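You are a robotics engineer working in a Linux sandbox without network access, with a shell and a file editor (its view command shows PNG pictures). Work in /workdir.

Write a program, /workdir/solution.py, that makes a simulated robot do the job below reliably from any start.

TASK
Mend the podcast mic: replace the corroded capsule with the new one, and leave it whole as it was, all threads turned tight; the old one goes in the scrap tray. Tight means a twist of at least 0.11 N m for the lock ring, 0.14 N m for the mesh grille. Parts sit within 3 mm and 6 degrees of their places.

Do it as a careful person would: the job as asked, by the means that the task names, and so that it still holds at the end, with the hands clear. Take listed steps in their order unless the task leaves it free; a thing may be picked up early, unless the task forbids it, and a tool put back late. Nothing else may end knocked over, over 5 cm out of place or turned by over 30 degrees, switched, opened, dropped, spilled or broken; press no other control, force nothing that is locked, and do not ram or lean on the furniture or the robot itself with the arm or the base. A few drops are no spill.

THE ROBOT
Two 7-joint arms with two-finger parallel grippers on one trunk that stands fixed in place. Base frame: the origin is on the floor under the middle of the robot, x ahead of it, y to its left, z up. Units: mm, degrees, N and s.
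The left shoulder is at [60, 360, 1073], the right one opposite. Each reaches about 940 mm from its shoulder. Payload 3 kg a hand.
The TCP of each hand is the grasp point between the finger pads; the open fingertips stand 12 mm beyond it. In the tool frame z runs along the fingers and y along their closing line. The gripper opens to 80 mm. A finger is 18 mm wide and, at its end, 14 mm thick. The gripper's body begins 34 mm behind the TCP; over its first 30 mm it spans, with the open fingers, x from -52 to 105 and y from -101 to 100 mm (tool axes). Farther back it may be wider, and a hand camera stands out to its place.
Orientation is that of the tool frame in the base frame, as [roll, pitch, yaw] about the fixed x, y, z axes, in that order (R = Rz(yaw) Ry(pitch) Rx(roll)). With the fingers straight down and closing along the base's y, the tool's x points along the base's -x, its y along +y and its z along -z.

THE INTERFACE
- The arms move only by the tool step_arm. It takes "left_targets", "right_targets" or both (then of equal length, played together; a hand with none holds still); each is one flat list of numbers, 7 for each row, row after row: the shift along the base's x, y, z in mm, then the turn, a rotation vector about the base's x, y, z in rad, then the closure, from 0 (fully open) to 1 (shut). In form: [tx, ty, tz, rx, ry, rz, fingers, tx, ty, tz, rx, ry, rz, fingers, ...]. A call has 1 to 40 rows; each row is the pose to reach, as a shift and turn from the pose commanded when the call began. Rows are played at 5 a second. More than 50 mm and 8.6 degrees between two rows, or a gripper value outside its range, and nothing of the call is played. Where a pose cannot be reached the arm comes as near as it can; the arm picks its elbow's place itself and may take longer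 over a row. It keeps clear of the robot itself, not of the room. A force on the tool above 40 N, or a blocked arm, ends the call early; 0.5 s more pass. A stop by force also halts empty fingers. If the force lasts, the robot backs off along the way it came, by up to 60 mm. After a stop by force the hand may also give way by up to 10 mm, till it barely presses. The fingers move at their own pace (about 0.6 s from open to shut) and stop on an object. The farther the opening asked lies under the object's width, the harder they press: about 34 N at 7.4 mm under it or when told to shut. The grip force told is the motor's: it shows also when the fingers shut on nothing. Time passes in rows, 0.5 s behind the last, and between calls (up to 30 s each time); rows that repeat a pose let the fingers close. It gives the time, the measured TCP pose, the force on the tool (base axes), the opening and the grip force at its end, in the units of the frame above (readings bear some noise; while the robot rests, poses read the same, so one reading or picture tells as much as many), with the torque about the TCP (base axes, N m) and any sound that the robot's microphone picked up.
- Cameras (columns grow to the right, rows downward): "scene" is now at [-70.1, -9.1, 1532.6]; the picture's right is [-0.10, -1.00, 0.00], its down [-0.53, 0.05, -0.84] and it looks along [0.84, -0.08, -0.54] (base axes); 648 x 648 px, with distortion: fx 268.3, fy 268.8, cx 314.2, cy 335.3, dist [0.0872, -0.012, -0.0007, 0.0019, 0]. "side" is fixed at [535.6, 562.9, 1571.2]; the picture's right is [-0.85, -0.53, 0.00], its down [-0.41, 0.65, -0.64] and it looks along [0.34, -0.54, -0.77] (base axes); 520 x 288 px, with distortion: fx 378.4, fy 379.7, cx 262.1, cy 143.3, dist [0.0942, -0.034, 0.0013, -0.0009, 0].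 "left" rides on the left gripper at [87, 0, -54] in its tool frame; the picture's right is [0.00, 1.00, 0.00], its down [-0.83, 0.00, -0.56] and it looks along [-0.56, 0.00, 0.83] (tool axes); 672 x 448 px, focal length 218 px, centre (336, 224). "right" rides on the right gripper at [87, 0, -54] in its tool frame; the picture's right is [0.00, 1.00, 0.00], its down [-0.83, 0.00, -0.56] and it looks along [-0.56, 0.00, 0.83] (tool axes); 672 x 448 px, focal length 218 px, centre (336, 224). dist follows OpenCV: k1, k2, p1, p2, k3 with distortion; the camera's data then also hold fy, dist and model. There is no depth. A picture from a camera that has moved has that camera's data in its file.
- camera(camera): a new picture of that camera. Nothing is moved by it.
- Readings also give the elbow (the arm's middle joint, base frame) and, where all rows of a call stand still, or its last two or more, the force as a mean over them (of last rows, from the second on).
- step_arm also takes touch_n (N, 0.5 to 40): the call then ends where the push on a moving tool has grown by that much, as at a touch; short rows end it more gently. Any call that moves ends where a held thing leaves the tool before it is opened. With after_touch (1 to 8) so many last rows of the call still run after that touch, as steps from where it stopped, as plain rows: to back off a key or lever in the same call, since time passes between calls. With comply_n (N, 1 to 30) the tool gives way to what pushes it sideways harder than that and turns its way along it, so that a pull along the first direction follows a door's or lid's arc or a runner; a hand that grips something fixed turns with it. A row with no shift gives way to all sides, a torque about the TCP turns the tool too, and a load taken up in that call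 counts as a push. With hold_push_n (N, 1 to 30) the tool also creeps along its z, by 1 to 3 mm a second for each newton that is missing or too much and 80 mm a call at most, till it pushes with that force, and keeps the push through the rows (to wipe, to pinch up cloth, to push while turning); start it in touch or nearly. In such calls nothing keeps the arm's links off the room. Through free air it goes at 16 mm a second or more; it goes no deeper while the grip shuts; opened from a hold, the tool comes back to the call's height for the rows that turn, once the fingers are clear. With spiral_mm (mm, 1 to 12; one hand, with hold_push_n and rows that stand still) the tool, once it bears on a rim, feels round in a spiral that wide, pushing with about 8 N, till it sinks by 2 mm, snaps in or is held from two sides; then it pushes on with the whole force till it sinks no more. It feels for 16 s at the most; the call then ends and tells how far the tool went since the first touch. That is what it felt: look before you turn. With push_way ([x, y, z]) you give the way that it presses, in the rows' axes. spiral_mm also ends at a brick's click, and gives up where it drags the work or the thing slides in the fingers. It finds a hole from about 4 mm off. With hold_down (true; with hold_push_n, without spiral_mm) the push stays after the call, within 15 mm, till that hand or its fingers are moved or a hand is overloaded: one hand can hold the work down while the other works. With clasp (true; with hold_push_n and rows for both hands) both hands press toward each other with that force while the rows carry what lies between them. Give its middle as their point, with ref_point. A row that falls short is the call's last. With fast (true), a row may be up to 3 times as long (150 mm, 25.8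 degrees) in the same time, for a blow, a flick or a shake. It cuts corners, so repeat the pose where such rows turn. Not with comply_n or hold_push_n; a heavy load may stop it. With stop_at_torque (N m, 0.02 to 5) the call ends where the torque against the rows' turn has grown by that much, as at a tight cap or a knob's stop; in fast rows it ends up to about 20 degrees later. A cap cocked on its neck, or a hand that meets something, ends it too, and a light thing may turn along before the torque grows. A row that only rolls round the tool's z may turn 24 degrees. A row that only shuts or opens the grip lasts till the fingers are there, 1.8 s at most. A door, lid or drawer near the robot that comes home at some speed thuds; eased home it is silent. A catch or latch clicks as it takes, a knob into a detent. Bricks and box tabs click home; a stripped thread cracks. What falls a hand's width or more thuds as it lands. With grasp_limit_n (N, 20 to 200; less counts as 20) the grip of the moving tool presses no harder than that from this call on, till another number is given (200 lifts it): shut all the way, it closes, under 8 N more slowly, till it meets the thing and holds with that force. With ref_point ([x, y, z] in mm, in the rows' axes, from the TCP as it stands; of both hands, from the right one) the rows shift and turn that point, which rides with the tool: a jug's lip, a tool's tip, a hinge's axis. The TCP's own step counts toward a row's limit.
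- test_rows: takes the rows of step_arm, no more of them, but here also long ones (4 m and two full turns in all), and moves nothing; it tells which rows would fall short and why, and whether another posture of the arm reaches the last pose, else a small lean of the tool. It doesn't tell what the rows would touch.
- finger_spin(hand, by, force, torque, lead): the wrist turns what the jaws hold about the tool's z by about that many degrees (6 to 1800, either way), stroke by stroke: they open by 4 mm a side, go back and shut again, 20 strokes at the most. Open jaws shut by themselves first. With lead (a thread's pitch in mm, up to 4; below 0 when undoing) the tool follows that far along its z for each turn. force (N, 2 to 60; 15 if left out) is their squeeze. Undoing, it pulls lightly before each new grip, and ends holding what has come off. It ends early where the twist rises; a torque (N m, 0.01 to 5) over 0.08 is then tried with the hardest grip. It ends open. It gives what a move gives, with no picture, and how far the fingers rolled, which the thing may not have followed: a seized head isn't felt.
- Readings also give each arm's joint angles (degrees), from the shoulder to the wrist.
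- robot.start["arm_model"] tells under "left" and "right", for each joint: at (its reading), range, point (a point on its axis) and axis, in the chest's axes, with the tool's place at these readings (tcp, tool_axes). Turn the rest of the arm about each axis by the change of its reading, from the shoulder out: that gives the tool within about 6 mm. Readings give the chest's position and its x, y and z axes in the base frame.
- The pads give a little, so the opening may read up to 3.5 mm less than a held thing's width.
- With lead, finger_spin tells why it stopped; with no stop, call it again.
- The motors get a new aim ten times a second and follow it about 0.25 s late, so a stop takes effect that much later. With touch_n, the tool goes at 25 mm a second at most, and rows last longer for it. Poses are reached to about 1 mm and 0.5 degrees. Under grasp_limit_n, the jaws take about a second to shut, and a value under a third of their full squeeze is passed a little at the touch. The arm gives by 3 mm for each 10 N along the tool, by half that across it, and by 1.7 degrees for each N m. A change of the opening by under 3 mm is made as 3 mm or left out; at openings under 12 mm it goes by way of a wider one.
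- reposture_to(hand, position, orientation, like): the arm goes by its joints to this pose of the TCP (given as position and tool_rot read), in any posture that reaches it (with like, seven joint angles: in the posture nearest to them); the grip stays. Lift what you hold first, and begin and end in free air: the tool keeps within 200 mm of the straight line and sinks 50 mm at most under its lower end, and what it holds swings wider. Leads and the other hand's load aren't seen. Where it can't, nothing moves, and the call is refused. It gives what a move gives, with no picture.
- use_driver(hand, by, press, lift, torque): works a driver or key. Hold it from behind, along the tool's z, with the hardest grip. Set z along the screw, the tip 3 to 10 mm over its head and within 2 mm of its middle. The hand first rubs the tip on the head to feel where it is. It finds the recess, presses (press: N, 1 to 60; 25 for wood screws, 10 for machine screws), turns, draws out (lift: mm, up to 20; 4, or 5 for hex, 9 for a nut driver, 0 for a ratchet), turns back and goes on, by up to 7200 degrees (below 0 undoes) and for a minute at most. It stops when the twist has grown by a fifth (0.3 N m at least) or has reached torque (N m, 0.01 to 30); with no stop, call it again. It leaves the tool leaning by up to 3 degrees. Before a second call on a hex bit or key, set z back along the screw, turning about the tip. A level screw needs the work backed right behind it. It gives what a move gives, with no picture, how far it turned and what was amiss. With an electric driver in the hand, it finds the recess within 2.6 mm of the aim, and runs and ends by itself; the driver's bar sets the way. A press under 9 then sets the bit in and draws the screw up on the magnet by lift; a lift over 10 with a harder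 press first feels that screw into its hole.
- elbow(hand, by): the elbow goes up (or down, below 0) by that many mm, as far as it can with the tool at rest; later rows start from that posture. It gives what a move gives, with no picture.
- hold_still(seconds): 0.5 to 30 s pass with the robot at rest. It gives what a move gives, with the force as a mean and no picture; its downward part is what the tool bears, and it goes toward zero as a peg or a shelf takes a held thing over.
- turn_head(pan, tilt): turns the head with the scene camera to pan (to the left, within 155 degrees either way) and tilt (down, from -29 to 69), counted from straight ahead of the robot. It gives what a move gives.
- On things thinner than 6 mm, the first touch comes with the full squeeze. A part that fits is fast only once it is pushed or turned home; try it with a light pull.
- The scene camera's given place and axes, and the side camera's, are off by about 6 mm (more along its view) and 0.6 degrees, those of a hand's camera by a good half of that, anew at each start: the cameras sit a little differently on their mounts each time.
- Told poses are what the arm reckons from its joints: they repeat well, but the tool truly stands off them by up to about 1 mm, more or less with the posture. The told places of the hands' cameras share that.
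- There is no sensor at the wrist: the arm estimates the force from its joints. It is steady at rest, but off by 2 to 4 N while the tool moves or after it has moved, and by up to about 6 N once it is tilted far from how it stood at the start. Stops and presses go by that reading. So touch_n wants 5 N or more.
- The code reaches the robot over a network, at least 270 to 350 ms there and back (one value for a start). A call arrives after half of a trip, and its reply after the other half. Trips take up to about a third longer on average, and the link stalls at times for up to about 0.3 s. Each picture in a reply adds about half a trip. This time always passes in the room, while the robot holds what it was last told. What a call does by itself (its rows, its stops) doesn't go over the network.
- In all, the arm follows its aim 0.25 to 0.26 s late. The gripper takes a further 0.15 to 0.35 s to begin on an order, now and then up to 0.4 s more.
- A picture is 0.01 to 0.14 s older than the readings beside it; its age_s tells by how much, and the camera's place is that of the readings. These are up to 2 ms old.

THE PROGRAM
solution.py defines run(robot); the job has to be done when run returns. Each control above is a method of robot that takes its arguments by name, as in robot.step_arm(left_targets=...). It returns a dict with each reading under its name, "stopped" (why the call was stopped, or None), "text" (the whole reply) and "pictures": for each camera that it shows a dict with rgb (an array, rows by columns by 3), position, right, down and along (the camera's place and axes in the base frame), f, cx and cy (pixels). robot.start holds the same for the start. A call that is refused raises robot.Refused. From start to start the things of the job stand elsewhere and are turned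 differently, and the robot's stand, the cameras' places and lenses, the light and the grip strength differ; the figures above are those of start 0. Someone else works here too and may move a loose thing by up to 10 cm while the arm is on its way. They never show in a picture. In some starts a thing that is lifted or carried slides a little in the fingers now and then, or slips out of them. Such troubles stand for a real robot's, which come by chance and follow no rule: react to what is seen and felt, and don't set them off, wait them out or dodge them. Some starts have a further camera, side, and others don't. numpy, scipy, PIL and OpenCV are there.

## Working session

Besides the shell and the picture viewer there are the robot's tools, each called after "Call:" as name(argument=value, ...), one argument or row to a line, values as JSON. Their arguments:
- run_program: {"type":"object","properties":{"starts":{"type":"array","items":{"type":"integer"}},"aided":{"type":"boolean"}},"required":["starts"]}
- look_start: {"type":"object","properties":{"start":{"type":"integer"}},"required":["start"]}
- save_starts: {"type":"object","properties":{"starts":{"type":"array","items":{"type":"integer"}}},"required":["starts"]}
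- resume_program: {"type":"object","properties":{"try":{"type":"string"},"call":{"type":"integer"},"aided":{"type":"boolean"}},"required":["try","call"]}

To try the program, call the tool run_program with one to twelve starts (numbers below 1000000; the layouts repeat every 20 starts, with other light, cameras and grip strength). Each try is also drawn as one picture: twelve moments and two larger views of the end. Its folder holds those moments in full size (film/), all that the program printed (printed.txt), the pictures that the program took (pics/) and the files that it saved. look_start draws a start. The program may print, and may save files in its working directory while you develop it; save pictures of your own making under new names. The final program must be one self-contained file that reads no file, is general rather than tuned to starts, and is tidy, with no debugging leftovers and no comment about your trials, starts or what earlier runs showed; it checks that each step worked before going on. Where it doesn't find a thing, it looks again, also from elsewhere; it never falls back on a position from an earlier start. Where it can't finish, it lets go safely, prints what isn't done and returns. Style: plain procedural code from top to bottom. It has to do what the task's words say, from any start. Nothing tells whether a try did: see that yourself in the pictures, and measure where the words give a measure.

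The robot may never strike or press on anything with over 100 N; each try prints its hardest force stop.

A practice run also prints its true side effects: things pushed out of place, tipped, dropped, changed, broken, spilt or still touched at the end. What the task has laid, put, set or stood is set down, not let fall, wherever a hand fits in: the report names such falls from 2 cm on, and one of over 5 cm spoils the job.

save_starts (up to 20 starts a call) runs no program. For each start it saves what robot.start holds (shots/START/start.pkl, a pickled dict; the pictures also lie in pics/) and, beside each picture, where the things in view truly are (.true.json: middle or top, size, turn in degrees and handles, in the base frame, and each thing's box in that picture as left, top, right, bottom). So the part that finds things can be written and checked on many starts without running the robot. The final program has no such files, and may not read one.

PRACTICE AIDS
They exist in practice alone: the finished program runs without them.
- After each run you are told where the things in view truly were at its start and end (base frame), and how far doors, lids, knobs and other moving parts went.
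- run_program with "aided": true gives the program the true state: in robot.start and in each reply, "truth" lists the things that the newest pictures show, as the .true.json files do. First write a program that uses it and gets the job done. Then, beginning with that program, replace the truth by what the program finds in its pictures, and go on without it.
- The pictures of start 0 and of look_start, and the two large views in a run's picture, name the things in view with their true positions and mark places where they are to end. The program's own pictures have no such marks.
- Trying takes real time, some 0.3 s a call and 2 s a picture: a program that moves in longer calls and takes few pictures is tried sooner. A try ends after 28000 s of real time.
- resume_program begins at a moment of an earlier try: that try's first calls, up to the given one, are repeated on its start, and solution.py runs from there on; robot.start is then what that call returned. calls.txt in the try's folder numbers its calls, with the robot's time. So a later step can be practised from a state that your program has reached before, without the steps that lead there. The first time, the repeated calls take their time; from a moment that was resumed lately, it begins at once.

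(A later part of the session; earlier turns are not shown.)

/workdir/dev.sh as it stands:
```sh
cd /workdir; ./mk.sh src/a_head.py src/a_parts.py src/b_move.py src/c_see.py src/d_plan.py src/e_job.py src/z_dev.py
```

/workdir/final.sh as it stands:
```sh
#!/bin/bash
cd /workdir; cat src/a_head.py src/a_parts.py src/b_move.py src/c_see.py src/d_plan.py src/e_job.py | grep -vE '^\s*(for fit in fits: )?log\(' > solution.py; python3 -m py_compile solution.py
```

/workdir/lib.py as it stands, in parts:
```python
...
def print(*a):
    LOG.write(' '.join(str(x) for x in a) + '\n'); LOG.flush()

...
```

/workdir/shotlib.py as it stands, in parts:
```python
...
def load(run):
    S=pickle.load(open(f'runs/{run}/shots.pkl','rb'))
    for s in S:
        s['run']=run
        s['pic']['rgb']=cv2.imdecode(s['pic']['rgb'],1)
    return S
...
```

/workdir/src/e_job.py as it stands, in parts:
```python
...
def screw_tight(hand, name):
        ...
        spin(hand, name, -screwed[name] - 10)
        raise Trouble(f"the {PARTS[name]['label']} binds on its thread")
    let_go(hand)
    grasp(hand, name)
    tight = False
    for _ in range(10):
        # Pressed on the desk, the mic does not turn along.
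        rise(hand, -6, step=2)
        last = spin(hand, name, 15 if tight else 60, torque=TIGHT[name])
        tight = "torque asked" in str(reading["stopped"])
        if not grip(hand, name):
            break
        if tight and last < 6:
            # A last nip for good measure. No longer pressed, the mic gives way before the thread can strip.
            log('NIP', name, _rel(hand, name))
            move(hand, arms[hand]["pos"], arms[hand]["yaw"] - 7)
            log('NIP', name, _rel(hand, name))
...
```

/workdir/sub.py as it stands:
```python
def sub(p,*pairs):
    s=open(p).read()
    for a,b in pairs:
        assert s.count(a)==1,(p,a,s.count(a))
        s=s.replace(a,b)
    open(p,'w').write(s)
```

```bash
cd /workdir && grep -m5 "mic" runs/063_start112/log.txt | cut -c1-250; grep -n "cam" runs/063_start112/log.txt | sed -n 1,12p | cut -c1-250; cat chk.py; python3 - <<'E'
import pickle
S=pickle.load(open('runs/063_start112/shots.pkl','rb'))
print([t for t in S[5]['truth'] if 'mic' in t['name']])
E
```

```text
   loc mic 8 [705.0, 101.3, 740.0] score 0.67 err [5.0, -2.7]
   loc mic 8 [703.1, 97.0, 740.0] score 0.59 err [3.1, -7.0]
   loc mic 130 [704.2, 100.1, 740.0] score 0.73 err [4.2, -3.9]
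   loc mic 125 [703.5, 101.3, 739.2] score 0.68 err [3.5, -2.7]
   loc mic 25 [696.6, 108.0, 739.2] score 0.71 err [-3.4, 4.0]
3:#3 cam0 l survey<get_ready 
4:#4 cam1 r survey<get_ready 
12:#10 cam2 l feel_desk<get_ready 
23:#20 cam3 l calibrate<get_ready 
27:#23 cam4 l calibrate<get_ready 
32:#27 cam5 l calibrate<get_ready 
35:#29 cam6 l calibrate<get_ready 
44:#33 cam7 l views_round<search 
46:#35 cam8 l views_round<search 
48:#37 cam9 l views_round<search 
50:#39 cam10 l views_round<search 
58:#41 cam11 l views_round<search 
#!/usr/bin/env python3
import pickle,glob,re,sys
for d in sorted(glob.glob(f'runs/{sys.argv[1]}_*')):
    S=pickle.load(open(d+'/shots.pkl','rb')); y=None; o=[]
    for s in S:
        for t in s['truth'] or []:
            if t['name']=='podcast mic':
                if y is not None and abs((t['yaw']-y+180)%360-180)>2: o.append('#%d %s/%d:%+d'%(s['call'],s['by'][1][:7],len(s['stack']),(t['yaw']-y+180)%360-180))
                y=t['yaw']
    L=open(d+'/log.txt').read().split('\n')
    sp=[re.search(r'rolled: (-?\d+)',l).group(1)+('T' if 'torque asked' in l else 't' if 'twist' in l else 'H' if 'still held' in l else '') for l in L if 'rolled' in l]
    heard=[l.split()[0]+':'+re.search(r"heard: ([^']*)",l).group(1) for l in L if 'heard' in l]
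    seat=[l[5:].replace(' ',':') for l in L if l.startswith('seat ')]
    print(d[5:],' '.join(o),'|',' '.join(sp),'|',*heard,'|',*seat)
[{'name': 'podcast mic', 'centre': [700.0, 104.0, 768.0], 'size': [110.0, 110.0, 56.0], 'yaw': -77.0, 'tilt': 0, 'foot_top_z': [740.0, 796.0]}, {'name': 'microphone leaflet', 'centre': [991.0, 80.0, 873.0], 'size': [420.0, 193.0, 265.0], 'yaw': -90.0, 'tilt': 0, 'foot_top_z': [740.0, 1005.0]}]
```

```bash
cd /workdir && python3 - <<'E'
import pickle,glob
for d in sorted(glob.glob('runs/06[0-3]_*/shots.pkl')):
    S=pickle.load(open(d,'rb')); y=None; o=[]; y0=None
    for s in S:
        for t in s['truth'] or []:
            if t['name']=='podcast mic':
                if y is None: y0=t['yaw']
                elif abs((t['yaw']-y+180)%360-180)>=1: o.append('%s/%d:%+d'%(s['by'][1][:7],len(s['stack']),(t['yaw']-y+180)%360-180))
                y=t['yaw']
    print(d.split('/')[1],'TOTAL %+d'%((y-y0+180)%360-180),' '.join(o))
E
```

```text
060_start60 TOTAL -4 lift_of/4:+4 lift_of/2:+9 lift_of/2:-1 screw_t/2:-6 screw_t/2:-3 screw_t/4:-2 screw_t/4:-6 in_plac/4:+1
060_start62 TOTAL -19 lift_of/2:+1 screw_t/2:-6 screw_t/2:-3 screw_t/4:-8 screw_t/4:-3
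060_start64 TOTAL -9 screw_t/2:-4 screw_t/2:-4 screw_t/4:-1
060_start65 TOTAL -4 screw_t/2:-3 screw_t/4:-1
060_start66 TOTAL -13 in_plac/2:-2 screw_t/2:-5 screw_t/2:-4 screw_t/4:-2
060_start67 TOTAL -11 lift_of/2:+1 in_plac/2:-1 screw_t/2:-3 in_plac/4:-1 screw_t/4:-4 screw_t/4:-3
060_start69 TOTAL -34 screw_t/2:-16 screw_t/2:-5 lift_of/4:-1 in_plac/4:-1 screw_t/4:-7 screw_t/4:-4
060_start73 TOTAL -17 screw_t/2:-6 screw_t/2:-6 screw_t/4:-5
060_start75 TOTAL -12 screw_t/2:-6 screw_t/2:-3 screw_t/4:-1 screw_t/4:-2
060_start79 TOTAL -18 lift_of/2:+1 in_plac/2:+1 screw_t/2:-8 screw_t/2:-4 screw_t/4:-5 screw_t/4:-3
062_start112 TOTAL -8 screw_t/2:-2 screw_t/2:-3 screw_t/4:-2 let_go/4:-1
063_start112 TOTAL -32 in_plac/2:+1 screw_t/2:-20 screw_t/2:-4 screw_t/4:-4 screw_t/4:-5
063_start120 TOTAL -10 lift_of/4:+2 in_plac/3:+1 lift_of/2:+7 lift_of/2:-1 screw_t/2:-4 screw_t/2:-5 screw_t/4:-6 screw_t/4:-4
063_start65 TOTAL -9 lift_of/4:+1 screw_t/2:-4 screw_t/2:-4 screw_t/4:-2
063_start9 TOTAL -13 lift_of/2:+1 screw_t/2:-5 screw_t/2:-4 screw_t/4:-1 screw_t/4:-4
```

```bash
cd /workdir && for r in 063_start112 060_start69 060_start79 062_start112; do echo == $r; grep -E "screw_tight" runs/$r/log.txt | grep -E "spin|^#[0-9]+ [0-9.]+ screw_tight" | sed -E 's/\[[-0-9., ]*\] \[([-0-9.]*), ([-0-9.]*), ([-0-9.]*)\] F/yaw \3 F/' | cut -c1-330 | grep -v "grasp<" | sed -E "s/'hand': '[a-z]*', //; s/e1[0-9]* j//" | head -12; done
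```

```text
== 063_start112
#237 644.2 screw_tight<make_fast<fit l yaw 158.2 F [-0.7, -1.2, 1.0] Mz 0.0 gap 36.1  4 92 3  
#238 712.6 spin<screw_tight<make_fast l yaw 17.6 F [-1.0, -1.5, -1.8] Mz -0.1 gap 55.4  28 91 -123 {'by': 1040.0, 'force': 30.0, 'lead': np.float64(1.0), 'torque': 0.16} ['fingers rolled: 1040.0', 'strokes: 7']
#249 731.0 screw_tight<make_fast<fit l yaw 158.3 F [-4.6, 0.5, 9.3] Mz 0.1 gap 36.3  5 92 2  
#250 744.8 spin<screw_tight<make_fast l yaw 148.0 F [1.1, -2.3, -2.9] Mz 0.0 gap 55.7  7 92 -6 {'by': 60, 'force': 30.0, 'lead': np.float64(1.0), 'torque': 0.16} ['fingers rolled: 31.0', 'strokes: 2', 'stopped: the twist at the wrist rose to the torque asked for']
#252 749.0 screw_tight<make_fast<fit l yaw 148.4 F [-3.9, -0.1, 8.3] Mz 0.2 gap 35.6  7 92 -5  
#253 754.1 spin<screw_tight<make_fast l yaw 133.6 F [0.3, -0.4, -1.8] Mz 0.1 gap 54.8  9 92 -18 {'by': 15, 'force': 30.0, 'lead': np.float64(1.0), 'torque': 0.16} ['fingers rolled: 15.0', 'strokes: 1']
#255 758.5 screw_tight<make_fast<fit l yaw 133.9 F [-5.0, 1.9, 10.2] Mz 0.2 gap 35.9  9 93 -18  
#256 771.1 spin<screw_tight<make_fast l yaw 132.0 F [0.7, -0.5, -2.4] Mz 0.2 gap 54.3  10 93 -20 {'by': 60, 'force': 30.0, 'lead': np.float64(1.0), 'torque': 0.16} ['fingers rolled: 1.0', 'strokes: 2', 'stopped: the twist at the wrist rose to the torque asked for']
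#259 775.2 screw_tight<make_fast<fit l yaw 125.5 F [0.2, -0.2, -2.1] Mz 0.3 gap 35.4  11 93 -25  
#324 891.5 screw_tight<make_fast<fit l yaw 158.5 F [-0.6, -3.2, 0.5] Mz 0.1 gap 46.4  3 94 2  
#325 959.5 spin<screw_tight<make_fast l yaw 18.2 F [0.2, -0.7, -2.0] Mz 0.1 gap 70.2  29 93 -124 {'by': 1040.0, 'force': 30.0, 'lead': np.float64(1.0), 'torque': 0.2} ['fingers rolled: 1040.0', 'strokes: 7']
#336 977.9 screw_tight<make_fast<fit l yaw 158.4 F [-3.9, -1.3, 8.9] Mz 0.3 gap 47.1  5 94 3  
== 060_start69
#202 571.7 screw_tight<make_fast<fit l yaw 152.7 F [0.0, 1.5, 4.5] Mz 0.2 gap 35.5  17 61 7  
#203 637.4 spin<screw_tight<make_fast l yaw 11.7 F [1.1, 1.3, 0.2] Mz -0.1 gap 54.5  25 60 -130 {'by': 1040.0, 'force': 30.0, 'lead': np.float64(1.0), 'torque': 0.16} ['fingers rolled: 1040.0', 'strokes: 7']
#214 655.1 screw_tight<make_fast<fit l yaw 152.3 F [-3.5, 4.7, 11.9] Mz 0.1 gap 36.3  3 61 1  
#215 668.2 spin<screw_tight<make_fast l yaw 118.3 F [0.8, 0.9, 1.5] Mz 0.1 gap 55.8  9 62 -30 {'by': 60, 'force': 30.0, 'lead': np.float64(1.0), 'torque': 0.16} ['fingers rolled: 22.0', 'strokes: 2', 'stopped: the twist at the wrist rose to the torque asked for']
#217 671.2 screw_tight<make_fast<fit l yaw 118.5 F [-4.6, 4.0, 11.7] Mz 0.2 gap 35.8  9 62 -30  
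#218 676.3 spin<screw_tight<make_fast l yaw 103.9 F [2.3, 1.7, 0.4] Mz -0.1 gap 55.1  11 61 -43 {'by': 15, 'force': 30.0, 'lead': np.float64(1.0), 'torque': 0.16} ['fingers rolled: 15.0', 'strokes: 1']
#220 679.8 screw_tight<make_fast<fit l yaw 103.9 F [-3.6, 4.8, 11.1] Mz -0.0 gap 36.0  11 61 -43  
#221 691.7 spin<screw_tight<make_fast l yaw 102.8 F [1.8, 0.4, 0.3] Mz 0.2 gap 55.6  11 61 -44 {'by': 60, 'force': 30.0, 'lead': np.float64(1.0), 'torque': 0.16} ['fingers rolled: 2.0', 'strokes: 2', 'stopped: the twist at the wrist rose to the torque asked for']
#224 695.0 screw_tight<make_fast<fit l yaw 96.3 F [1.8, -0.6, 0.4] Mz 0.3 gap 35.8  12 61 -50  
#323 913.4 screw_tight<make_fast<fit l yaw 152.5 F [3.2, -1.9, 2.7] Mz 0.2 gap 46.1  4 64 2  
#324 979.6 spin<screw_tight<make_fast l yaw 11.7 F [1.3, 1.4, -1.0] Mz 0.0 gap 70.1  24 63 -130 {'by': 1040.0, 'force': 30.0, 'lead': np.float64(1.0), 'torque': 0.2} ['fingers rolled: 1040.0', 'strokes: 7']
#335 997.1 screw_tight<make_fast<fit l yaw 152.4 F [-4.2, 3.5, 10.8] Mz 0.1 gap 47.1  2 65 1  
== 060_start79
#259 701.0 screw_tight<make_fast<fit l yaw 162.2 F [-3.3, 0.2, 3.7] Mz 0.3 gap 35.4  -10 56 -3  
#260 765.9 spin<screw_tight<make_fast l yaw 21.6 F [-0.2, 0.0, -0.7] Mz 0.1 gap 54.4  20 58 -131 {'by': 1040.0, 'force': 30.0, 'lead': np.float64(1.0), 'torque': 0.16} ['fingers rolled: 1040.0', 'strokes: 7']
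#271 784.3 screw_tight<make_fast<fit l yaw 162.0 F [-4.7, 1.4, 9.0] Mz 0.2 gap 36.3  0 55 0  
#272 797.5 spin<screw_tight<make_fast l yaw 129.7 F [-0.5, -1.2, 0.1] Mz 0.0 gap 55.7  4 56 -29 {'by': 60, 'force': 30.0, 'lead': np.float64(1.0), 'torque': 0.16} ['fingers rolled: 22.0', 'strokes: 2', 'stopped: the twist at the wrist rose to the torque asked for']
#274 801.1 screw_tight<make_fast<fit l yaw 129.9 F [-6.6, 0.6, 9.9] Mz 0.2 gap 35.5  4 55 -29  
#275 814.1 spin<screw_tight<make_fast l yaw 126.2 F [-0.7, 0.1, -1.0] Mz 0.1 gap 54.6  5 55 -33 {'by': 15, 'force': 30.0, 'lead': np.float64(1.0), 'torque': 0.16} ['fingers rolled: 1.0', 'strokes: 2', 'stopped: the twist at the wrist rose to the torque asked for']
#278 817.1 screw_tight<make_fast<fit l yaw 119.4 F [0.3, -1.7, -0.6] Mz 0.4 gap 35.5  6 56 -39  
#324 895.9 screw_tight<make_fast<fit l yaw 161.2 F [-6.1, 0.2, 1.9] Mz 0.2 gap 46.2  1 58 0  
#325 960.9 spin<screw_tight<make_fast l yaw 21.5 F [-1.4, -0.5, -1.4] Mz 0.1 gap 70.2  21 60 -131 {'by': 1040.0, 'force': 30.0, 'lead': np.float64(1.0), 'torque': 0.2} ['fingers rolled: 1040.0', 'strokes: 7']
#336 979.6 screw_tight<make_fast<fit l yaw 161.8 F [-4.9, -0.9, 9.6] Mz 0.4 gap 47.0  1 58 0  
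#337 992.9 spin<screw_tight<make_fast l yaw 157.6 F [0.4, -0.9, -0.9] Mz 0.2 gap 71.2  2 58 -3 {'by': 60, 'force': 30.0, 'lead': np.float64(1.0), 'torque': 0.2} ['fingers rolled: 31.0', 'strokes: 2', 'stopped: the twist at the wrist rose to the torque asked for']
#339 996.5 screw_tight<make_fast<fit l yaw 157.6 F [-4.4, 0.9, 8.9] Mz 0.2 gap 46.1  2 58 -3  
== 062_start112
#248 661.2 screw_tight<make_fast<fit l yaw 158.3 F [1.3, -2.8, 1.9] Mz 0.1 gap 35.4  7 92 4  
#249 729.0 spin<screw_tight<make_fast l yaw 17.5 F [0.4, -2.5, -1.8] Mz 0.1 gap 54.6  29 90 -123 {'by': 1040.0, 'force': 30.0, 'lead': np.float64(1.0), 'torque': 0.16} ['fingers rolled: 1040.0', 'strokes: 7']
#260 747.5 screw_tight<make_fast<fit l yaw 158.5 F [-4.5, 1.8, 10.2] Mz 0.2 gap 36.3  5 92 3  
#261 760.7 spin<screw_tight<make_fast l yaw 127.9 F [-0.1, -1.9, -0.8] Mz 0.1 gap 55.4  11 92 -23 {'by': 60, 'force': 30.0, 'lead': np.float64(1.0), 'torque': 0.16} ['fingers rolled: 22.0', 'strokes: 2', 'stopped: the twist at the wrist rose to the torque asked for']
#263 764.7 screw_tight<make_fast<fit l yaw 128.1 F [-5.6, 0.6, 10.4] Mz 0.1 gap 35.4  11 92 -23  
#264 777.4 spin<screw_tight<make_fast l yaw 126.5 F [1.7, -1.2, -2.0] Mz 0.0 gap 54.6  11 92 -24 {'by': 15, 'force': 30.0, 'lead': np.float64(1.0), 'torque': 0.16} ['fingers rolled: 1.0', 'strokes: 2', 'stopped: the twist at the wrist rose to the torque asked for']
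#267 781.3 screw_tight<make_fast<fit l yaw 120.1 F [-0.7, 0.6, -0.8] Mz 0.3 gap 35.4  12 92 -30  
#312 857.3 screw_tight<make_fast<fit l yaw 158.5 F [0.1, -3.5, 0.8] Mz 0.2 gap 47.1  6 93 3  
#313 925.1 spin<screw_tight<make_fast l yaw 17.4 F [-0.2, -0.8, -1.8] Mz 0.2 gap 70.8  29 92 -124 {'by': 1040.0, 'force': 30.0, 'lead': np.float64(1.0), 'torque': 0.2} ['fingers rolled: 1040.0', 'strokes: 7']
#324 943.6 screw_tight<make_fast<fit l yaw 158.5 F [-5.2, 1.7, 10.8] Mz 0.1 gap 46.2  5 93 3  
#325 957.5 spin<screw_tight<make_fast l yaw 123.9 F [0.4, -0.5, -1.4] Mz 0.2 gap 70.2  12 93 -27 {'by': 60, 'force': 30.0, 'lead': np.float64(1.0), 'torque': 0.2} ['fingers rolled: 22.0', 'strokes: 2', 'stopped: the twist at the wrist rose to the torque asked for']
#327 961.6 screw_tight<make_fast<fit l yaw 123.9 F [-4.1, 1.7, 9.7] Mz 0.2 gap 46.2  12 93 -27  
```

```bash
cd /workdir && python3 - <<'E'
from sub import sub
sub('src/e_job.py',("15 if tight else 60","8 if tight else 60"))
E
./dev.sh
```

```text
(no output)
```

Call:
run_program(
  starts=[69,112,3,14,17,26],
  aided=true,
)

```text
start 69: the program ran to its end; ended at 1419 s after 531 calls; force stops 0; side effects: pod liner on the floor; picture: runs/064_start69/film.png
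truly, at the start (base frame, mm): podcast mic middle [746.0, 3.0, 768.0], turned -68.0 degrees; new capsule middle [666.0, 191.0, 757.0], turned -140.0 degrees; pop liner middle [746.0, 3.0, 816.0], turned -68.0 degrees; lock ring middle [746.0, 3.0, 795.0], turned -68.0 degrees; mesh grille middle [746.0, 3.0, 808.0], turned -68.0 degrees; pod scrap top [810.0, -180.0, 744.0], turned -90.0 degrees; scrap tray middle [810.0, -180.0, 754.0], turned -90.0 degrees; pink keycap middle [700.0, 312.0, 746.0], turned -90.0 degrees; cream keycap middle [675.0, 360.0, 746.0], turned -90.0 degrees; pink keycap middle [725.0, 360.0, 746.0], turned -90.0 degrees; cream keycap middle [750.0, 312.0, 746.0], turned -90.0 degrees; black knob middle [670.0, 465.0, 748.0], turned -90.0 degrees; cream keycap middle [775.0, 360.0, 746.0], turned -90.0 degrees; cream keycap middle [800.0, 312.0, 746.0], turned -90.0 degrees
truly, at the end (base frame, mm): podcast mic middle [743.0, 4.0, 768.0], turned -76.0 degrees; new capsule middle [743.0, 4.0, 803.0], turned 170.0 degrees; pop liner middle [648.0, -368.0, 19.0], turned 68.0 degrees; lock ring middle [743.0, 4.0, 795.0], turned -142.0 degrees; mesh grille middle [795.0, 136.0, 770.0], turned -92.0 degrees; corroded capsule middle [808.0, -177.0, 761.0], turned -82.0 degrees; pod scrap top [811.0, -180.0, 744.0], turned -90.0 degrees; black knob middle [670.0, 465.0, 748.0], turned -90.0 degrees; black knob middle [670.0, 520.0, 748.0], turned -90.0 degrees; cream keycap middle [675.0, 360.0, 746.0], turned -90.0 degrees; pink keycap middle [700.0, 312.0, 746.0], turned -90.0 degrees; pink keycap middle [725.0, 360.0, 746.0], turned -90.0 degrees; cream keycap middle [750.0, 312.0, 746.0], turned -90.0 degrees; keypad base middle [760.0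, 565.0, 757.0], turned -90.0 degrees; cream keycap middle [775.0, 360.0, 746.0], turned -90.0 degrees
Setback: the pop liner slipped out of the fingers
Setback: the pop liner was not found
Setback: the pop liner was not found
Setback: the pop liner was not found
Setback: the pop liner was not found
Not done: the pop liner is not fitted; the mesh grille is not fitted

start 112: the program ran to its end; ended at 967 s after 323 calls; force stops 0; side effects: none; picture: runs/064_start112/film.png
truly, at the start (base frame, mm): podcast mic middle [700.0, 104.0, 768.0], turned -77.0 degrees; new capsule middle [838.0, 228.0, 757.0], turned -35.0 degrees; pop liner middle [700.0, 104.0, 816.0], turned -77.0 degrees; lock ring middle [700.0, 104.0, 795.0], turned -77.0 degrees; mesh grille middle [700.0, 104.0, 808.0], turned -77.0 degrees; pod scrap top [810.0, -80.0, 744.0], turned -90.0 degrees; scrap tray middle [810.0, -80.0, 754.0], turned -90.0 degrees; pink keycap middle [700.0, 412.0, 746.0], turned -90.0 degrees; cream keycap middle [675.0, 460.0, 746.0], turned -90.0 degrees; cream keycap middle [750.0, 412.0, 746.0], turned -90.0 degrees; pink keycap middle [725.0, 460.0, 746.0], turned -90.0 degrees
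truly, at the end (base frame, mm): podcast mic middle [700.0, 105.0, 768.0], turned -88.0 degrees; new capsule middle [700.0, 105.0, 803.0], turned -91.0 degrees; pop liner middle [701.0, 105.0, 816.0], turned -78.0 degrees; lock ring middle [700.0, 105.0, 795.0], turned -86.0 degrees; mesh grille middle [700.0, 105.0, 808.0], turned -78.0 degrees; corroded capsule middle [811.0, -75.0, 761.0], turned -92.0 degrees; pod scrap top [811.0, -80.0, 744.0], turned -90.0 degrees; cream keycap middle [675.0, 460.0, 746.0], turned -90.0 degrees; black knob middle [670.0, 565.0, 748.0], turned -90.0 degrees; pink keycap middle [700.0, 412.0, 746.0], turned -90.0 degrees; pink keycap middle [725.0, 460.0, 746.0], turned -90.0 degrees; black knob middle [670.0, 620.0, 748.0], turned -90.0 degrees; cream keycap middle [750.0, 412.0, 746.0], turned -90.0 degrees; cream keycap middle [775.0, 460.0, 746.0], turned -90.0 degrees
The mic is mended.

start 3: the program ran to its end; ended at 1048 s after 338 calls; force stops 0; side effects: none; picture: runs/064_start3/film.png
truly, at the start (base frame, mm): podcast mic middle [678.0, 38.0, 768.0], turned -70.0 degrees; new capsule middle [760.0, 182.0, 757.0], turned 155.0 degrees; pop liner middle [678.0, 38.0, 816.0], turned -70.0 degrees; lock ring middle [678.0, 38.0, 795.0], turned -70.0 degrees; mesh grille middle [678.0, 38.0, 808.0], turned -70.0 degrees; pod scrap top [810.0, -130.0, 744.0], turned -90.0 degrees; scrap tray middle [810.0, -130.0, 754.0], turned -90.0 degrees; cream keycap middle [675.0, 410.0, 746.0], turned -90.0 degrees; pink keycap middle [700.0, 362.0, 746.0], turned -90.0 degrees; pink keycap middle [725.0, 410.0, 746.0], turned -90.0 degrees; cream keycap middle [750.0, 362.0, 746.0], turned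 -90.0 degrees; black knob middle [670.0, 515.0, 748.0], turned -90.0 degrees; cream keycap middle [775.0, 410.0, 746.0], turned -90.0 degrees; cream keycap middle [800.0, 362.0, 746.0], turned -90.0 degrees
truly, at the end (base frame, mm): podcast mic middle [677.0, 39.0, 768.0], turned -81.0 degrees; new capsule middle [677.0, 39.0, 803.0], turned 99.0 degrees; pop liner middle [678.0, 38.0, 816.0], turned -82.0 degrees; lock ring middle [677.0, 39.0, 795.0], turned -64.0 degrees; mesh grille middle [677.0, 39.0, 808.0], turned -83.0 degrees; corroded capsule middle [810.0, -131.0, 761.0], turned -84.0 degrees; pod scrap top [810.0, -130.0, 744.0], turned -90.0 degrees; cream keycap middle [675.0, 410.0, 746.0], turned -90.0 degrees; black knob middle [670.0, 515.0, 748.0], turned -90.0 degrees; black knob middle [670.0, 570.0, 748.0], turned -90.0 degrees; pink keycap middle [700.0, 362.0, 746.0], turned -90.0 degrees; pink keycap middle [725.0, 410.0, 746.0], turned -90.0 degrees; cream keycap middle [750.0, 362.0, 746.0], turned -90.0 degrees; cream keycap middle [775.0, 410.0, 746.0], turned -90.0 degrees
Setback: the lock ring slipped out of the fingers
The mic is mended.

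start 14: the program ran to its end; ended at 876 s after 284 calls; force stops 0; side effects: none; picture: runs/064_start14/film.png
truly, at the start (base frame, mm): podcast mic middle [779.0, 139.0, 768.0], turned -99.0 degrees; new capsule middle [736.0, 260.0, 757.0], turned -8.0 degrees; pop liner middle [779.0, 139.0, 816.0], turned -99.0 degrees; lock ring middle [779.0, 139.0, 795.0], turned -99.0 degrees; mesh grille middle [779.0, 139.0, 808.0], turned -99.0 degrees; pod scrap top [810.0, -30.0, 744.0], turned -90.0 degrees; pink keycap middle [700.0, 462.0, 746.0], turned -90.0 degrees; cream keycap middle [675.0, 510.0, 746.0], turned -90.0 degrees; pink keycap middle [725.0, 510.0, 746.0], turned -90.0 degrees; cream keycap middle [750.0, 462.0, 746.0], turned -90.0 degrees; black knob middle [670.0, 615.0, 748.0], turned -90.0 degrees; cream keycap middle [775.0, 510.0, 746.0], turned -90.0 degrees; cream keycap middle [800.0, 462.0, 746.0], turned -90.0 degrees
truly, at the end (base frame, mm): podcast mic middle [778.0, 140.0, 768.0], turned -114.0 degrees; new capsule middle [778.0, 139.0, 803.0], turned -45.0 degrees; pop liner middle [779.0, 139.0, 816.0], turned -104.0 degrees; lock ring middle [778.0, 140.0, 795.0], turned 170.0 degrees; mesh grille middle [778.0, 140.0, 808.0], turned -104.0 degrees; corroded capsule middle [813.0, -30.0, 761.0], turned -109.0 degrees; pod scrap top [810.0, -30.0, 744.0], turned -90.0 degrees; cream keycap middle [675.0, 510.0, 746.0], turned -90.0 degrees; pink keycap middle [700.0, 462.0, 746.0], turned -90.0 degrees; black knob middle [670.0, 615.0, 748.0], turned -90.0 degrees; pink keycap middle [725.0, 510.0, 746.0], turned -90.0 degrees; cream keycap middle [750.0, 462.0, 746.0], turned -90.0 degrees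; black knob middle [670.0, 670.0, 748.0], turned -90.0 degrees; cream keycap middle [775.0, 510.0, 746.0], turned -90.0 degrees
The mic is mended.

start 17: the program ran to its end; ended at 927 s after 297 calls; force stops 0; side effects: none; picture: runs/064_start17/film.png
truly, at the start (base frame, mm): podcast mic middle [686.0, 106.0, 768.0], turned -84.0 degrees; new capsule middle [791.0, 111.0, 757.0], turned 54.0 degrees; pop liner middle [686.0, 106.0, 816.0], turned -84.0 degrees; lock ring middle [686.0, 106.0, 795.0], turned -84.0 degrees; mesh grille middle [686.0, 106.0, 808.0], turned -84.0 degrees; pod scrap top [810.0, -80.0, 744.0], turned -90.0 degrees; scrap tray middle [810.0, -80.0, 754.0], turned -90.0 degrees; pink keycap middle [700.0, 412.0, 746.0], turned -90.0 degrees; cream keycap middle [675.0, 460.0, 746.0], turned -90.0 degrees; pink keycap middle [725.0, 460.0, 746.0], turned -90.0 degrees; cream keycap middle [750.0, 412.0, 746.0], turned -90.0 degrees; black knob middle [670.0, 565.0, 748.0], turned -90.0 degrees
truly, at the end (base frame, mm): podcast mic middle [683.0, 109.0, 768.0], turned -91.0 degrees; new capsule middle [683.0, 109.0, 803.0], turned 28.0 degrees; pop liner middle [683.0, 108.0, 816.0], turned -103.0 degrees; lock ring middle [683.0, 109.0, 795.0], turned -107.0 degrees; mesh grille middle [683.0, 109.0, 808.0], turned -100.0 degrees; corroded capsule middle [803.0, -83.0, 761.0], turned -99.0 degrees; pod scrap top [810.0, -80.0, 744.0], turned -90.0 degrees; cream keycap middle [675.0, 460.0, 746.0], turned -90.0 degrees; black knob middle [670.0, 565.0, 748.0], turned -90.0 degrees; pink keycap middle [700.0, 412.0, 746.0], turned -90.0 degrees; pink keycap middle [725.0, 460.0, 746.0], turned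 -90.0 degrees; black knob middle [670.0, 620.0, 748.0], turned -90.0 degrees; cream keycap middle [750.0, 412.0, 746.0], turned -90.0 degrees; cream keycap middle [775.0, 460.0, 746.0], turned -90.0 degrees
The mic is mended.

start 26: the program ran to its end; ended at 1045 s after 354 calls; force stops 0; side effects: none; picture: runs/064_start26/film.png
truly, at the start (base frame, mm): podcast mic middle [805.0, 57.0, 768.0], turned -48.0 degrees; new capsule middle [762.0, 240.0, 757.0], turned -17.0 degrees; pop liner middle [805.0, 57.0, 816.0], turned -48.0 degrees; lock ring middle [805.0, 57.0, 795.0], turned -48.0 degrees; mesh grille middle [805.0, 57.0, 808.0], turned -48.0 degrees; pod scrap top [860.0, -130.0, 744.0], turned -90.0 degrees; scrap tray middle [860.0, -130.0, 754.0], turned -90.0 degrees
truly, at the end (base frame, mm): podcast mic middle [805.0, 57.0, 768.0], turned -61.0 degrees; new capsule middle [805.0, 57.0, 803.0], turned -83.0 degrees; pop liner middle [805.0, 56.0, 816.0], turned -57.0 degrees; lock ring middle [805.0, 57.0, 795.0], turned 128.0 degrees; mesh grille middle [805.0, 57.0, 808.0], turned -50.0 degrees; corroded capsule middle [866.0, -131.0, 761.0], turned -63.0 degrees; pod scrap top [860.0, -130.0, 744.0], turned -90.0 degrees; cream keycap middle [725.0, 410.0, 746.0], turned -90.0 degrees; black knob middle [720.0, 515.0, 748.0], turned -90.0 degrees; black knob middle [720.0, 570.0, 748.0], turned -90.0 degrees; pink keycap middle [750.0, 362.0, 746.0], turned -90.0 degrees; pink keycap middle [775.0, 410.0, 746.0], turned -90.0 degrees
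Setback: the lock ring slipped out of the fingers
The mic is mended.
```

```bash
cd /workdir && ./final.sh; ./chk.py 064; python3 - <<'E'
import pickle,glob
for d in sorted(glob.glob('runs/064_*/shots.pkl')):
    S=pickle.load(open(d,'rb')); y=None; y0=None
    for s in S:
        for t in s['truth'] or []:
            if t['name']=='podcast mic':
                if y is None: y0=t['yaw']
                y=t['yaw']
    print(d.split('/')[1],'TOTAL %+d'%((y-y0+180)%360-180))
E
grep -h NIP runs/064_*/log.txt | tr '\n' ';'; echo; n=$(grep -n "left the tool" runs/064_start69/log.txt | head -1 | cut -d: -f1); echo $n; sed -n "$((n-16)),$((n+8))p" runs/064_start69/log.txt | cut -c1-330
```

```text
064_start112 #247 screw_t/2:-5 #249 screw_t/2:-4 | -720 -350H -720 -350H 1040 31T 0T 1040 22T 0T | | new:-0.7 ring:0.5 liner:0.5 grille:0.0
064_start14 #207 screw_t/2:-5 #209 screw_t/2:-4 #272 screw_t/4:-3 #274 screw_t/4:-3 | -720 -350 -720 -350H 1040 11T 0T 1040 22T 0T | | new:-0.2 ring:17.0 ring:5.3 ring:-0.8 liner:0.1 grille:-0.1
064_start17 #222 screw_t/2:-4 #287 screw_t/4:-4 | -720 -350H -720 -350H 1040 21T 0T 1040 22T 0T | | new:-0.6 ring:0.1 liner:-0.1 grille:0.0
064_start26 #264 screw_t/2:-6 #266 screw_t/2:-4 #330 screw_t/4:-3 | -720 -350 -720 -350H 1040 22T 0T 1040 22T 0T | | new:-0.3 ring:0.0 liner:0.2 grille:0.4
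064_start3 #326 screw_t/4:-4 #328 screw_t/4:-6 | -720 -350 -720 -350H 1040 22T 0T 1040 22T 0T | | new:9.0 new:-0.4 ring:0.9 liner:1.0 grille:-0.8
064_start69 #220 screw_t/2:-4 #222 screw_t/2:-4 | -720 -350H -720 -350H 1040 32T 0T | #240:thud | new:-0.2 ring:-0.1
064_start112 TOTAL -11
064_start14 TOTAL -15
064_start17 TOTAL -7
064_start26 TOTAL -13
064_start3 TOTAL -11
064_start69 TOTAL -8
NIP ring mic -82 rel 2;NIP ring mic -86 rel 1;NIP ring mic -86 rel 1 after;NIP grille mic -87 rel 14;NIP grille mic -88 rel 10;NIP grille mic -88 rel 10 after;NIP ring mic -104 rel -74;NIP ring mic -108 rel -75;NIP ring mic -108 rel -75 after;NIP grille mic -111 rel 14;NIP grille mic -114 rel 10;NIP grille mic -114 rel 10 after;NIP ring mic -83 rel -13;NIP ring mic -87 rel -15;NIP ring mic -87 rel -15 after;NIP grille mic -87 rel -8;NIP grille mic -91 rel -9;NIP grille mic -91 rel -9 after;NIP ring mic -54 rel -170;NIP ring mic -58 rel -172;NIP ring mic -58 rel -171 after;NIP grille mic -58 rel 14;NIP grille mic -61 rel 11;NIP grille mic -61 rel 11 after;NIP ring mic -70 rel 22;NIP ring mic -71 rel 17;NIP ring mic -71 rel 17 after;NIP grille mic -75 rel -2;NIP grille mic -81 rel -2;NIP grille mic -81 rel -2 after;NIP ring mic -72 rel -65;NIP ring mic -76 rel -66;NIP ring mic -76 rel -66 after;
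312
   loc ring 3 [743.0, 4.4, 787.0] score 0.60 err [0.0, 0.4]
#227 693.4 travel<grasp<fit l [742.4, 4.5, 855.4] [-180.0, 0.0, 141.0] F [1.1, -0.2, -0.6] Mz -0.0 gap 49.5 e1182 j 5 64 -9  
#228 696.2 travel<grasp<fit l [645.9, -94.7, 850.6] [-180.0, -0.1, 97.5] F [0.3, 0.2, 0.9] Mz -0.2 gap 49.5 e1211 j 14 75 -37  
#229 697.5 grasp<fit l [645.9, -94.7, 850.8] [-180.0, -0.1, 97.4] F [0.2, 0.4, 0.8] Mz -0.3 gap 62.5 e1212 j 14 75 -38  
#230 cam55 l in_place<grasp 
   loc liner 12 [645.9, -94.5, 739.0] score 0.68 err [-0.1, 1.5]
#231 699.1 grasp<fit l [646.7, -95.2, 828.1] [179.9, 0.0, 97.4] F [-0.1, 0.9, 1.8] Mz -0.2 gap 62.5 e1198 j 14 75 -37  
#232 cam56 l in_place<grasp 
   loc liner 12 [645.9, -94.7, 739.0] score 0.65 err [-0.1, 1.3]
#233 700.6 grasp<fit l [646.9, -95.2, 789.6] [-180.0, 0.0, 97.4] F [1.5, -0.2, 1.2] Mz 0.2 gap 62.5 e1177 j 13 73 -37  
#234 702.8 lower<grasp<fit l [645.7, -94.9, 757.9] [-180.0, -0.1, 97.4] F [1.1, 1.0, 1.1] Mz 0.1 gap 62.5 e1159 j 13 72 -37 {'touch_n': 10} 
#235 cam57 l grasp<fit 
   loc liner 6 [646.0, -94.4, 739.0] score 0.54 err [-0.0, 1.6]
#236 704.4 settle<grasp<fit l [645.7, -94.7, 758.1] [-180.0, -0.1, 97.4] F [1.1, 0.8, 1.1] Mz 0.1 gap 62.5 e1159 j 13 72 -37  
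#237 706.0 grip<grasp<fit l [645.7, -94.7, 758.0] [-180.0, -0.1, 97.4] F [1.1, 0.8, 1.1] Mz 0.1 gap 36.8 e1159 j 13 72 -37 {'grasp_limit_n': 30.0} 
#238 708.5 travel<seat<fit l [646.2, -95.1, 809.9] [-180.0, -0.1, 97.4] F [3.3, 0.0, -0.5] Mz -0.2 gap 36.8 e1190 j 13 74 -37  
#239 711.2 travel<seat<fit l [742.8, 5.4, 863.1] [-179.9, -0.2, 152.8] F [0.4, -0.1, 1.3] Mz 0.1 gap 0.0 e1185 j 4 64 1  ['STOP 10 (left hand): the held thing left the tool; M']
TROUBLE the pop liner slipped out of the fingers
#240 713.2 recover l [742.9, 5.2, 863.3] [-179.9, -0.1, 152.8] F [1.4, -0.2, -0.1] Mz 0.1 gap 80.0 e1185 j 4 64 1  ['heard: thud']
#241 714.4 travel<views_round<search l [742.8, 5.5, 928.5] [-179.9, -0.2, 152.8] F [1.9, 0.7, 0.0] Mz 0.1 gap 80.0 e1210 j 4 62 1  
#242 717.6 travel<views_round<search l [744.8, 5.2, 929.4] [180.0, -0.1, -122.3] F [2.4, 0.6, 0.5] Mz -0.1 gap 80.0 e1207 j -9 61 81  
#243 cam58 l views_round<search 
#244 721.5 travel<views_round<search l [745.0, 4.7, 928.9] [-179.9, 0.0, 152.5] F [1.7, 1.5, 0.9] Mz 0.0 gap 80.0 e1207 j 4 61 1  
#245 cam59 l views_round<search 
#246 725.2 travel<views_round<search l [745.2, 4.8, 929.2] [179.9, -0.2, 67.5] F [1.4, 0.2, 0.1] Mz -0.1 gap 80.0 e1204 j 18 61 -78  
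```

View /workdir/runs/064_start69/film.png

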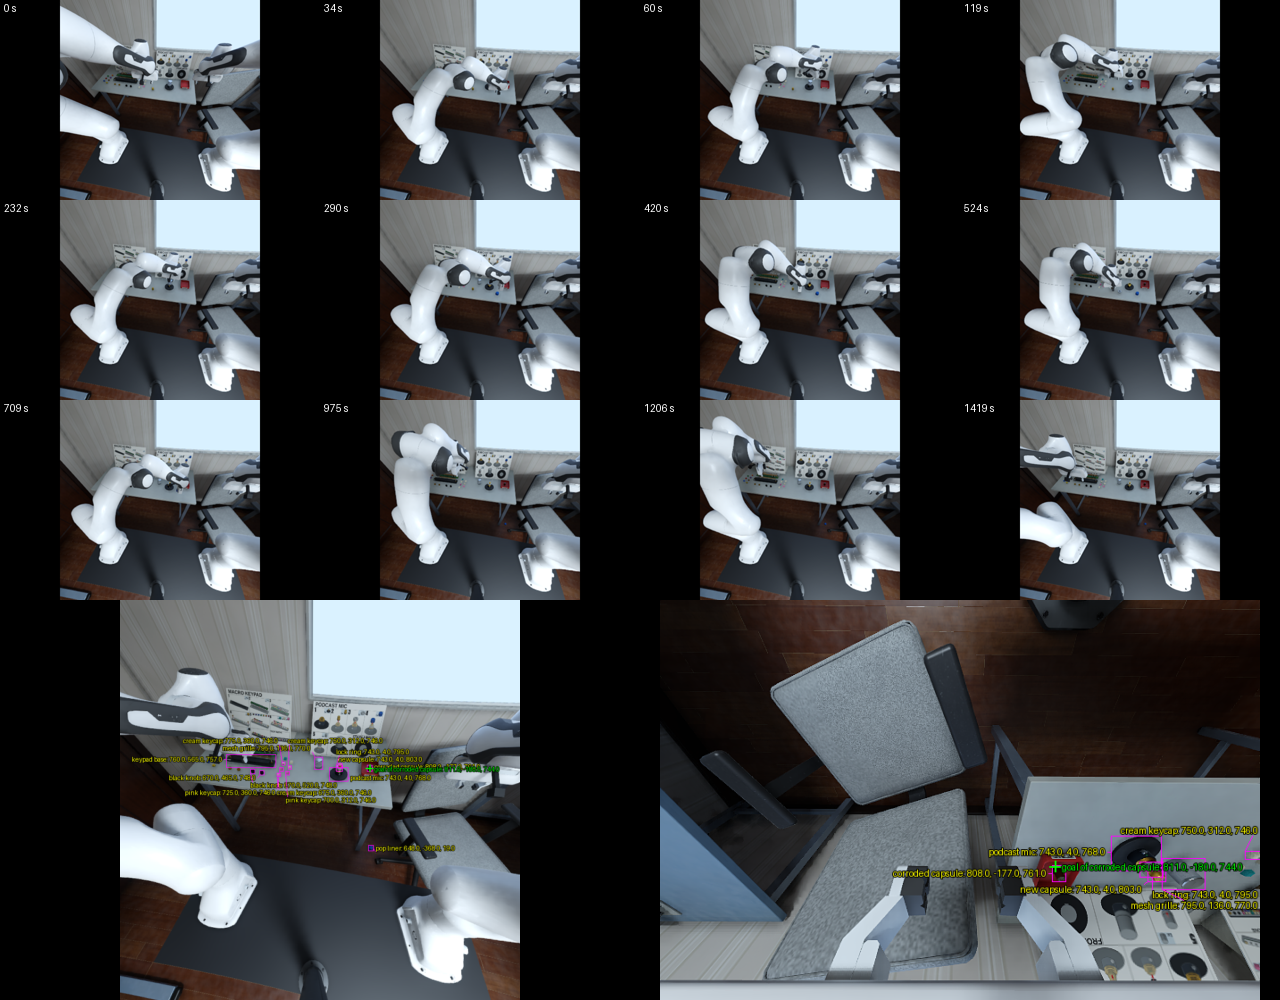

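```bash
cd /workdir && ./final.sh && cp solution.py final_065.py && diff final_061.py solution.py | grep -c '^[<>]'; grep -nE "log\(|open\(|pickle|truth|imwrite|_Spy|start [0-9]|TODO|debug" solution.py; python3 - <<'E'
import ast,re
s=open('solution.py').read(); t=ast.parse(s)
for f in ast.walk(t):
    if isinstance(f,ast.FunctionDef):
        if len(re.findall(r'\b'+f.name+r'\b',s))<2 and f.name!='run': print('unused fn',f.name)
        st={n.id for n in ast.walk(f) if isinstance(n,ast.Name) and isinstance(n.ctx,ast.Store)}|{a.arg for a in f.args.args}
        ld={n.id for n in ast.walk(f) if isinstance(n,ast.Name) and isinstance(n.ctx,ast.Load)}
        if st-ld-{'_'}: print(f.name,'unused',st-ld-{'_'})
print(len(s.splitlines()),'lines')
E
grep -n "8 if tight" solution.py
```

```text
30
280:    red, _, blue = np.moveaxis(np.log((rgb + 0.05) / (rgb[..., 1:2] + 0.05)), 2, 0)
1443 lines
1256:        last = spin(hand, name, 8 if tight else 60, torque=TIGHT[name])
```

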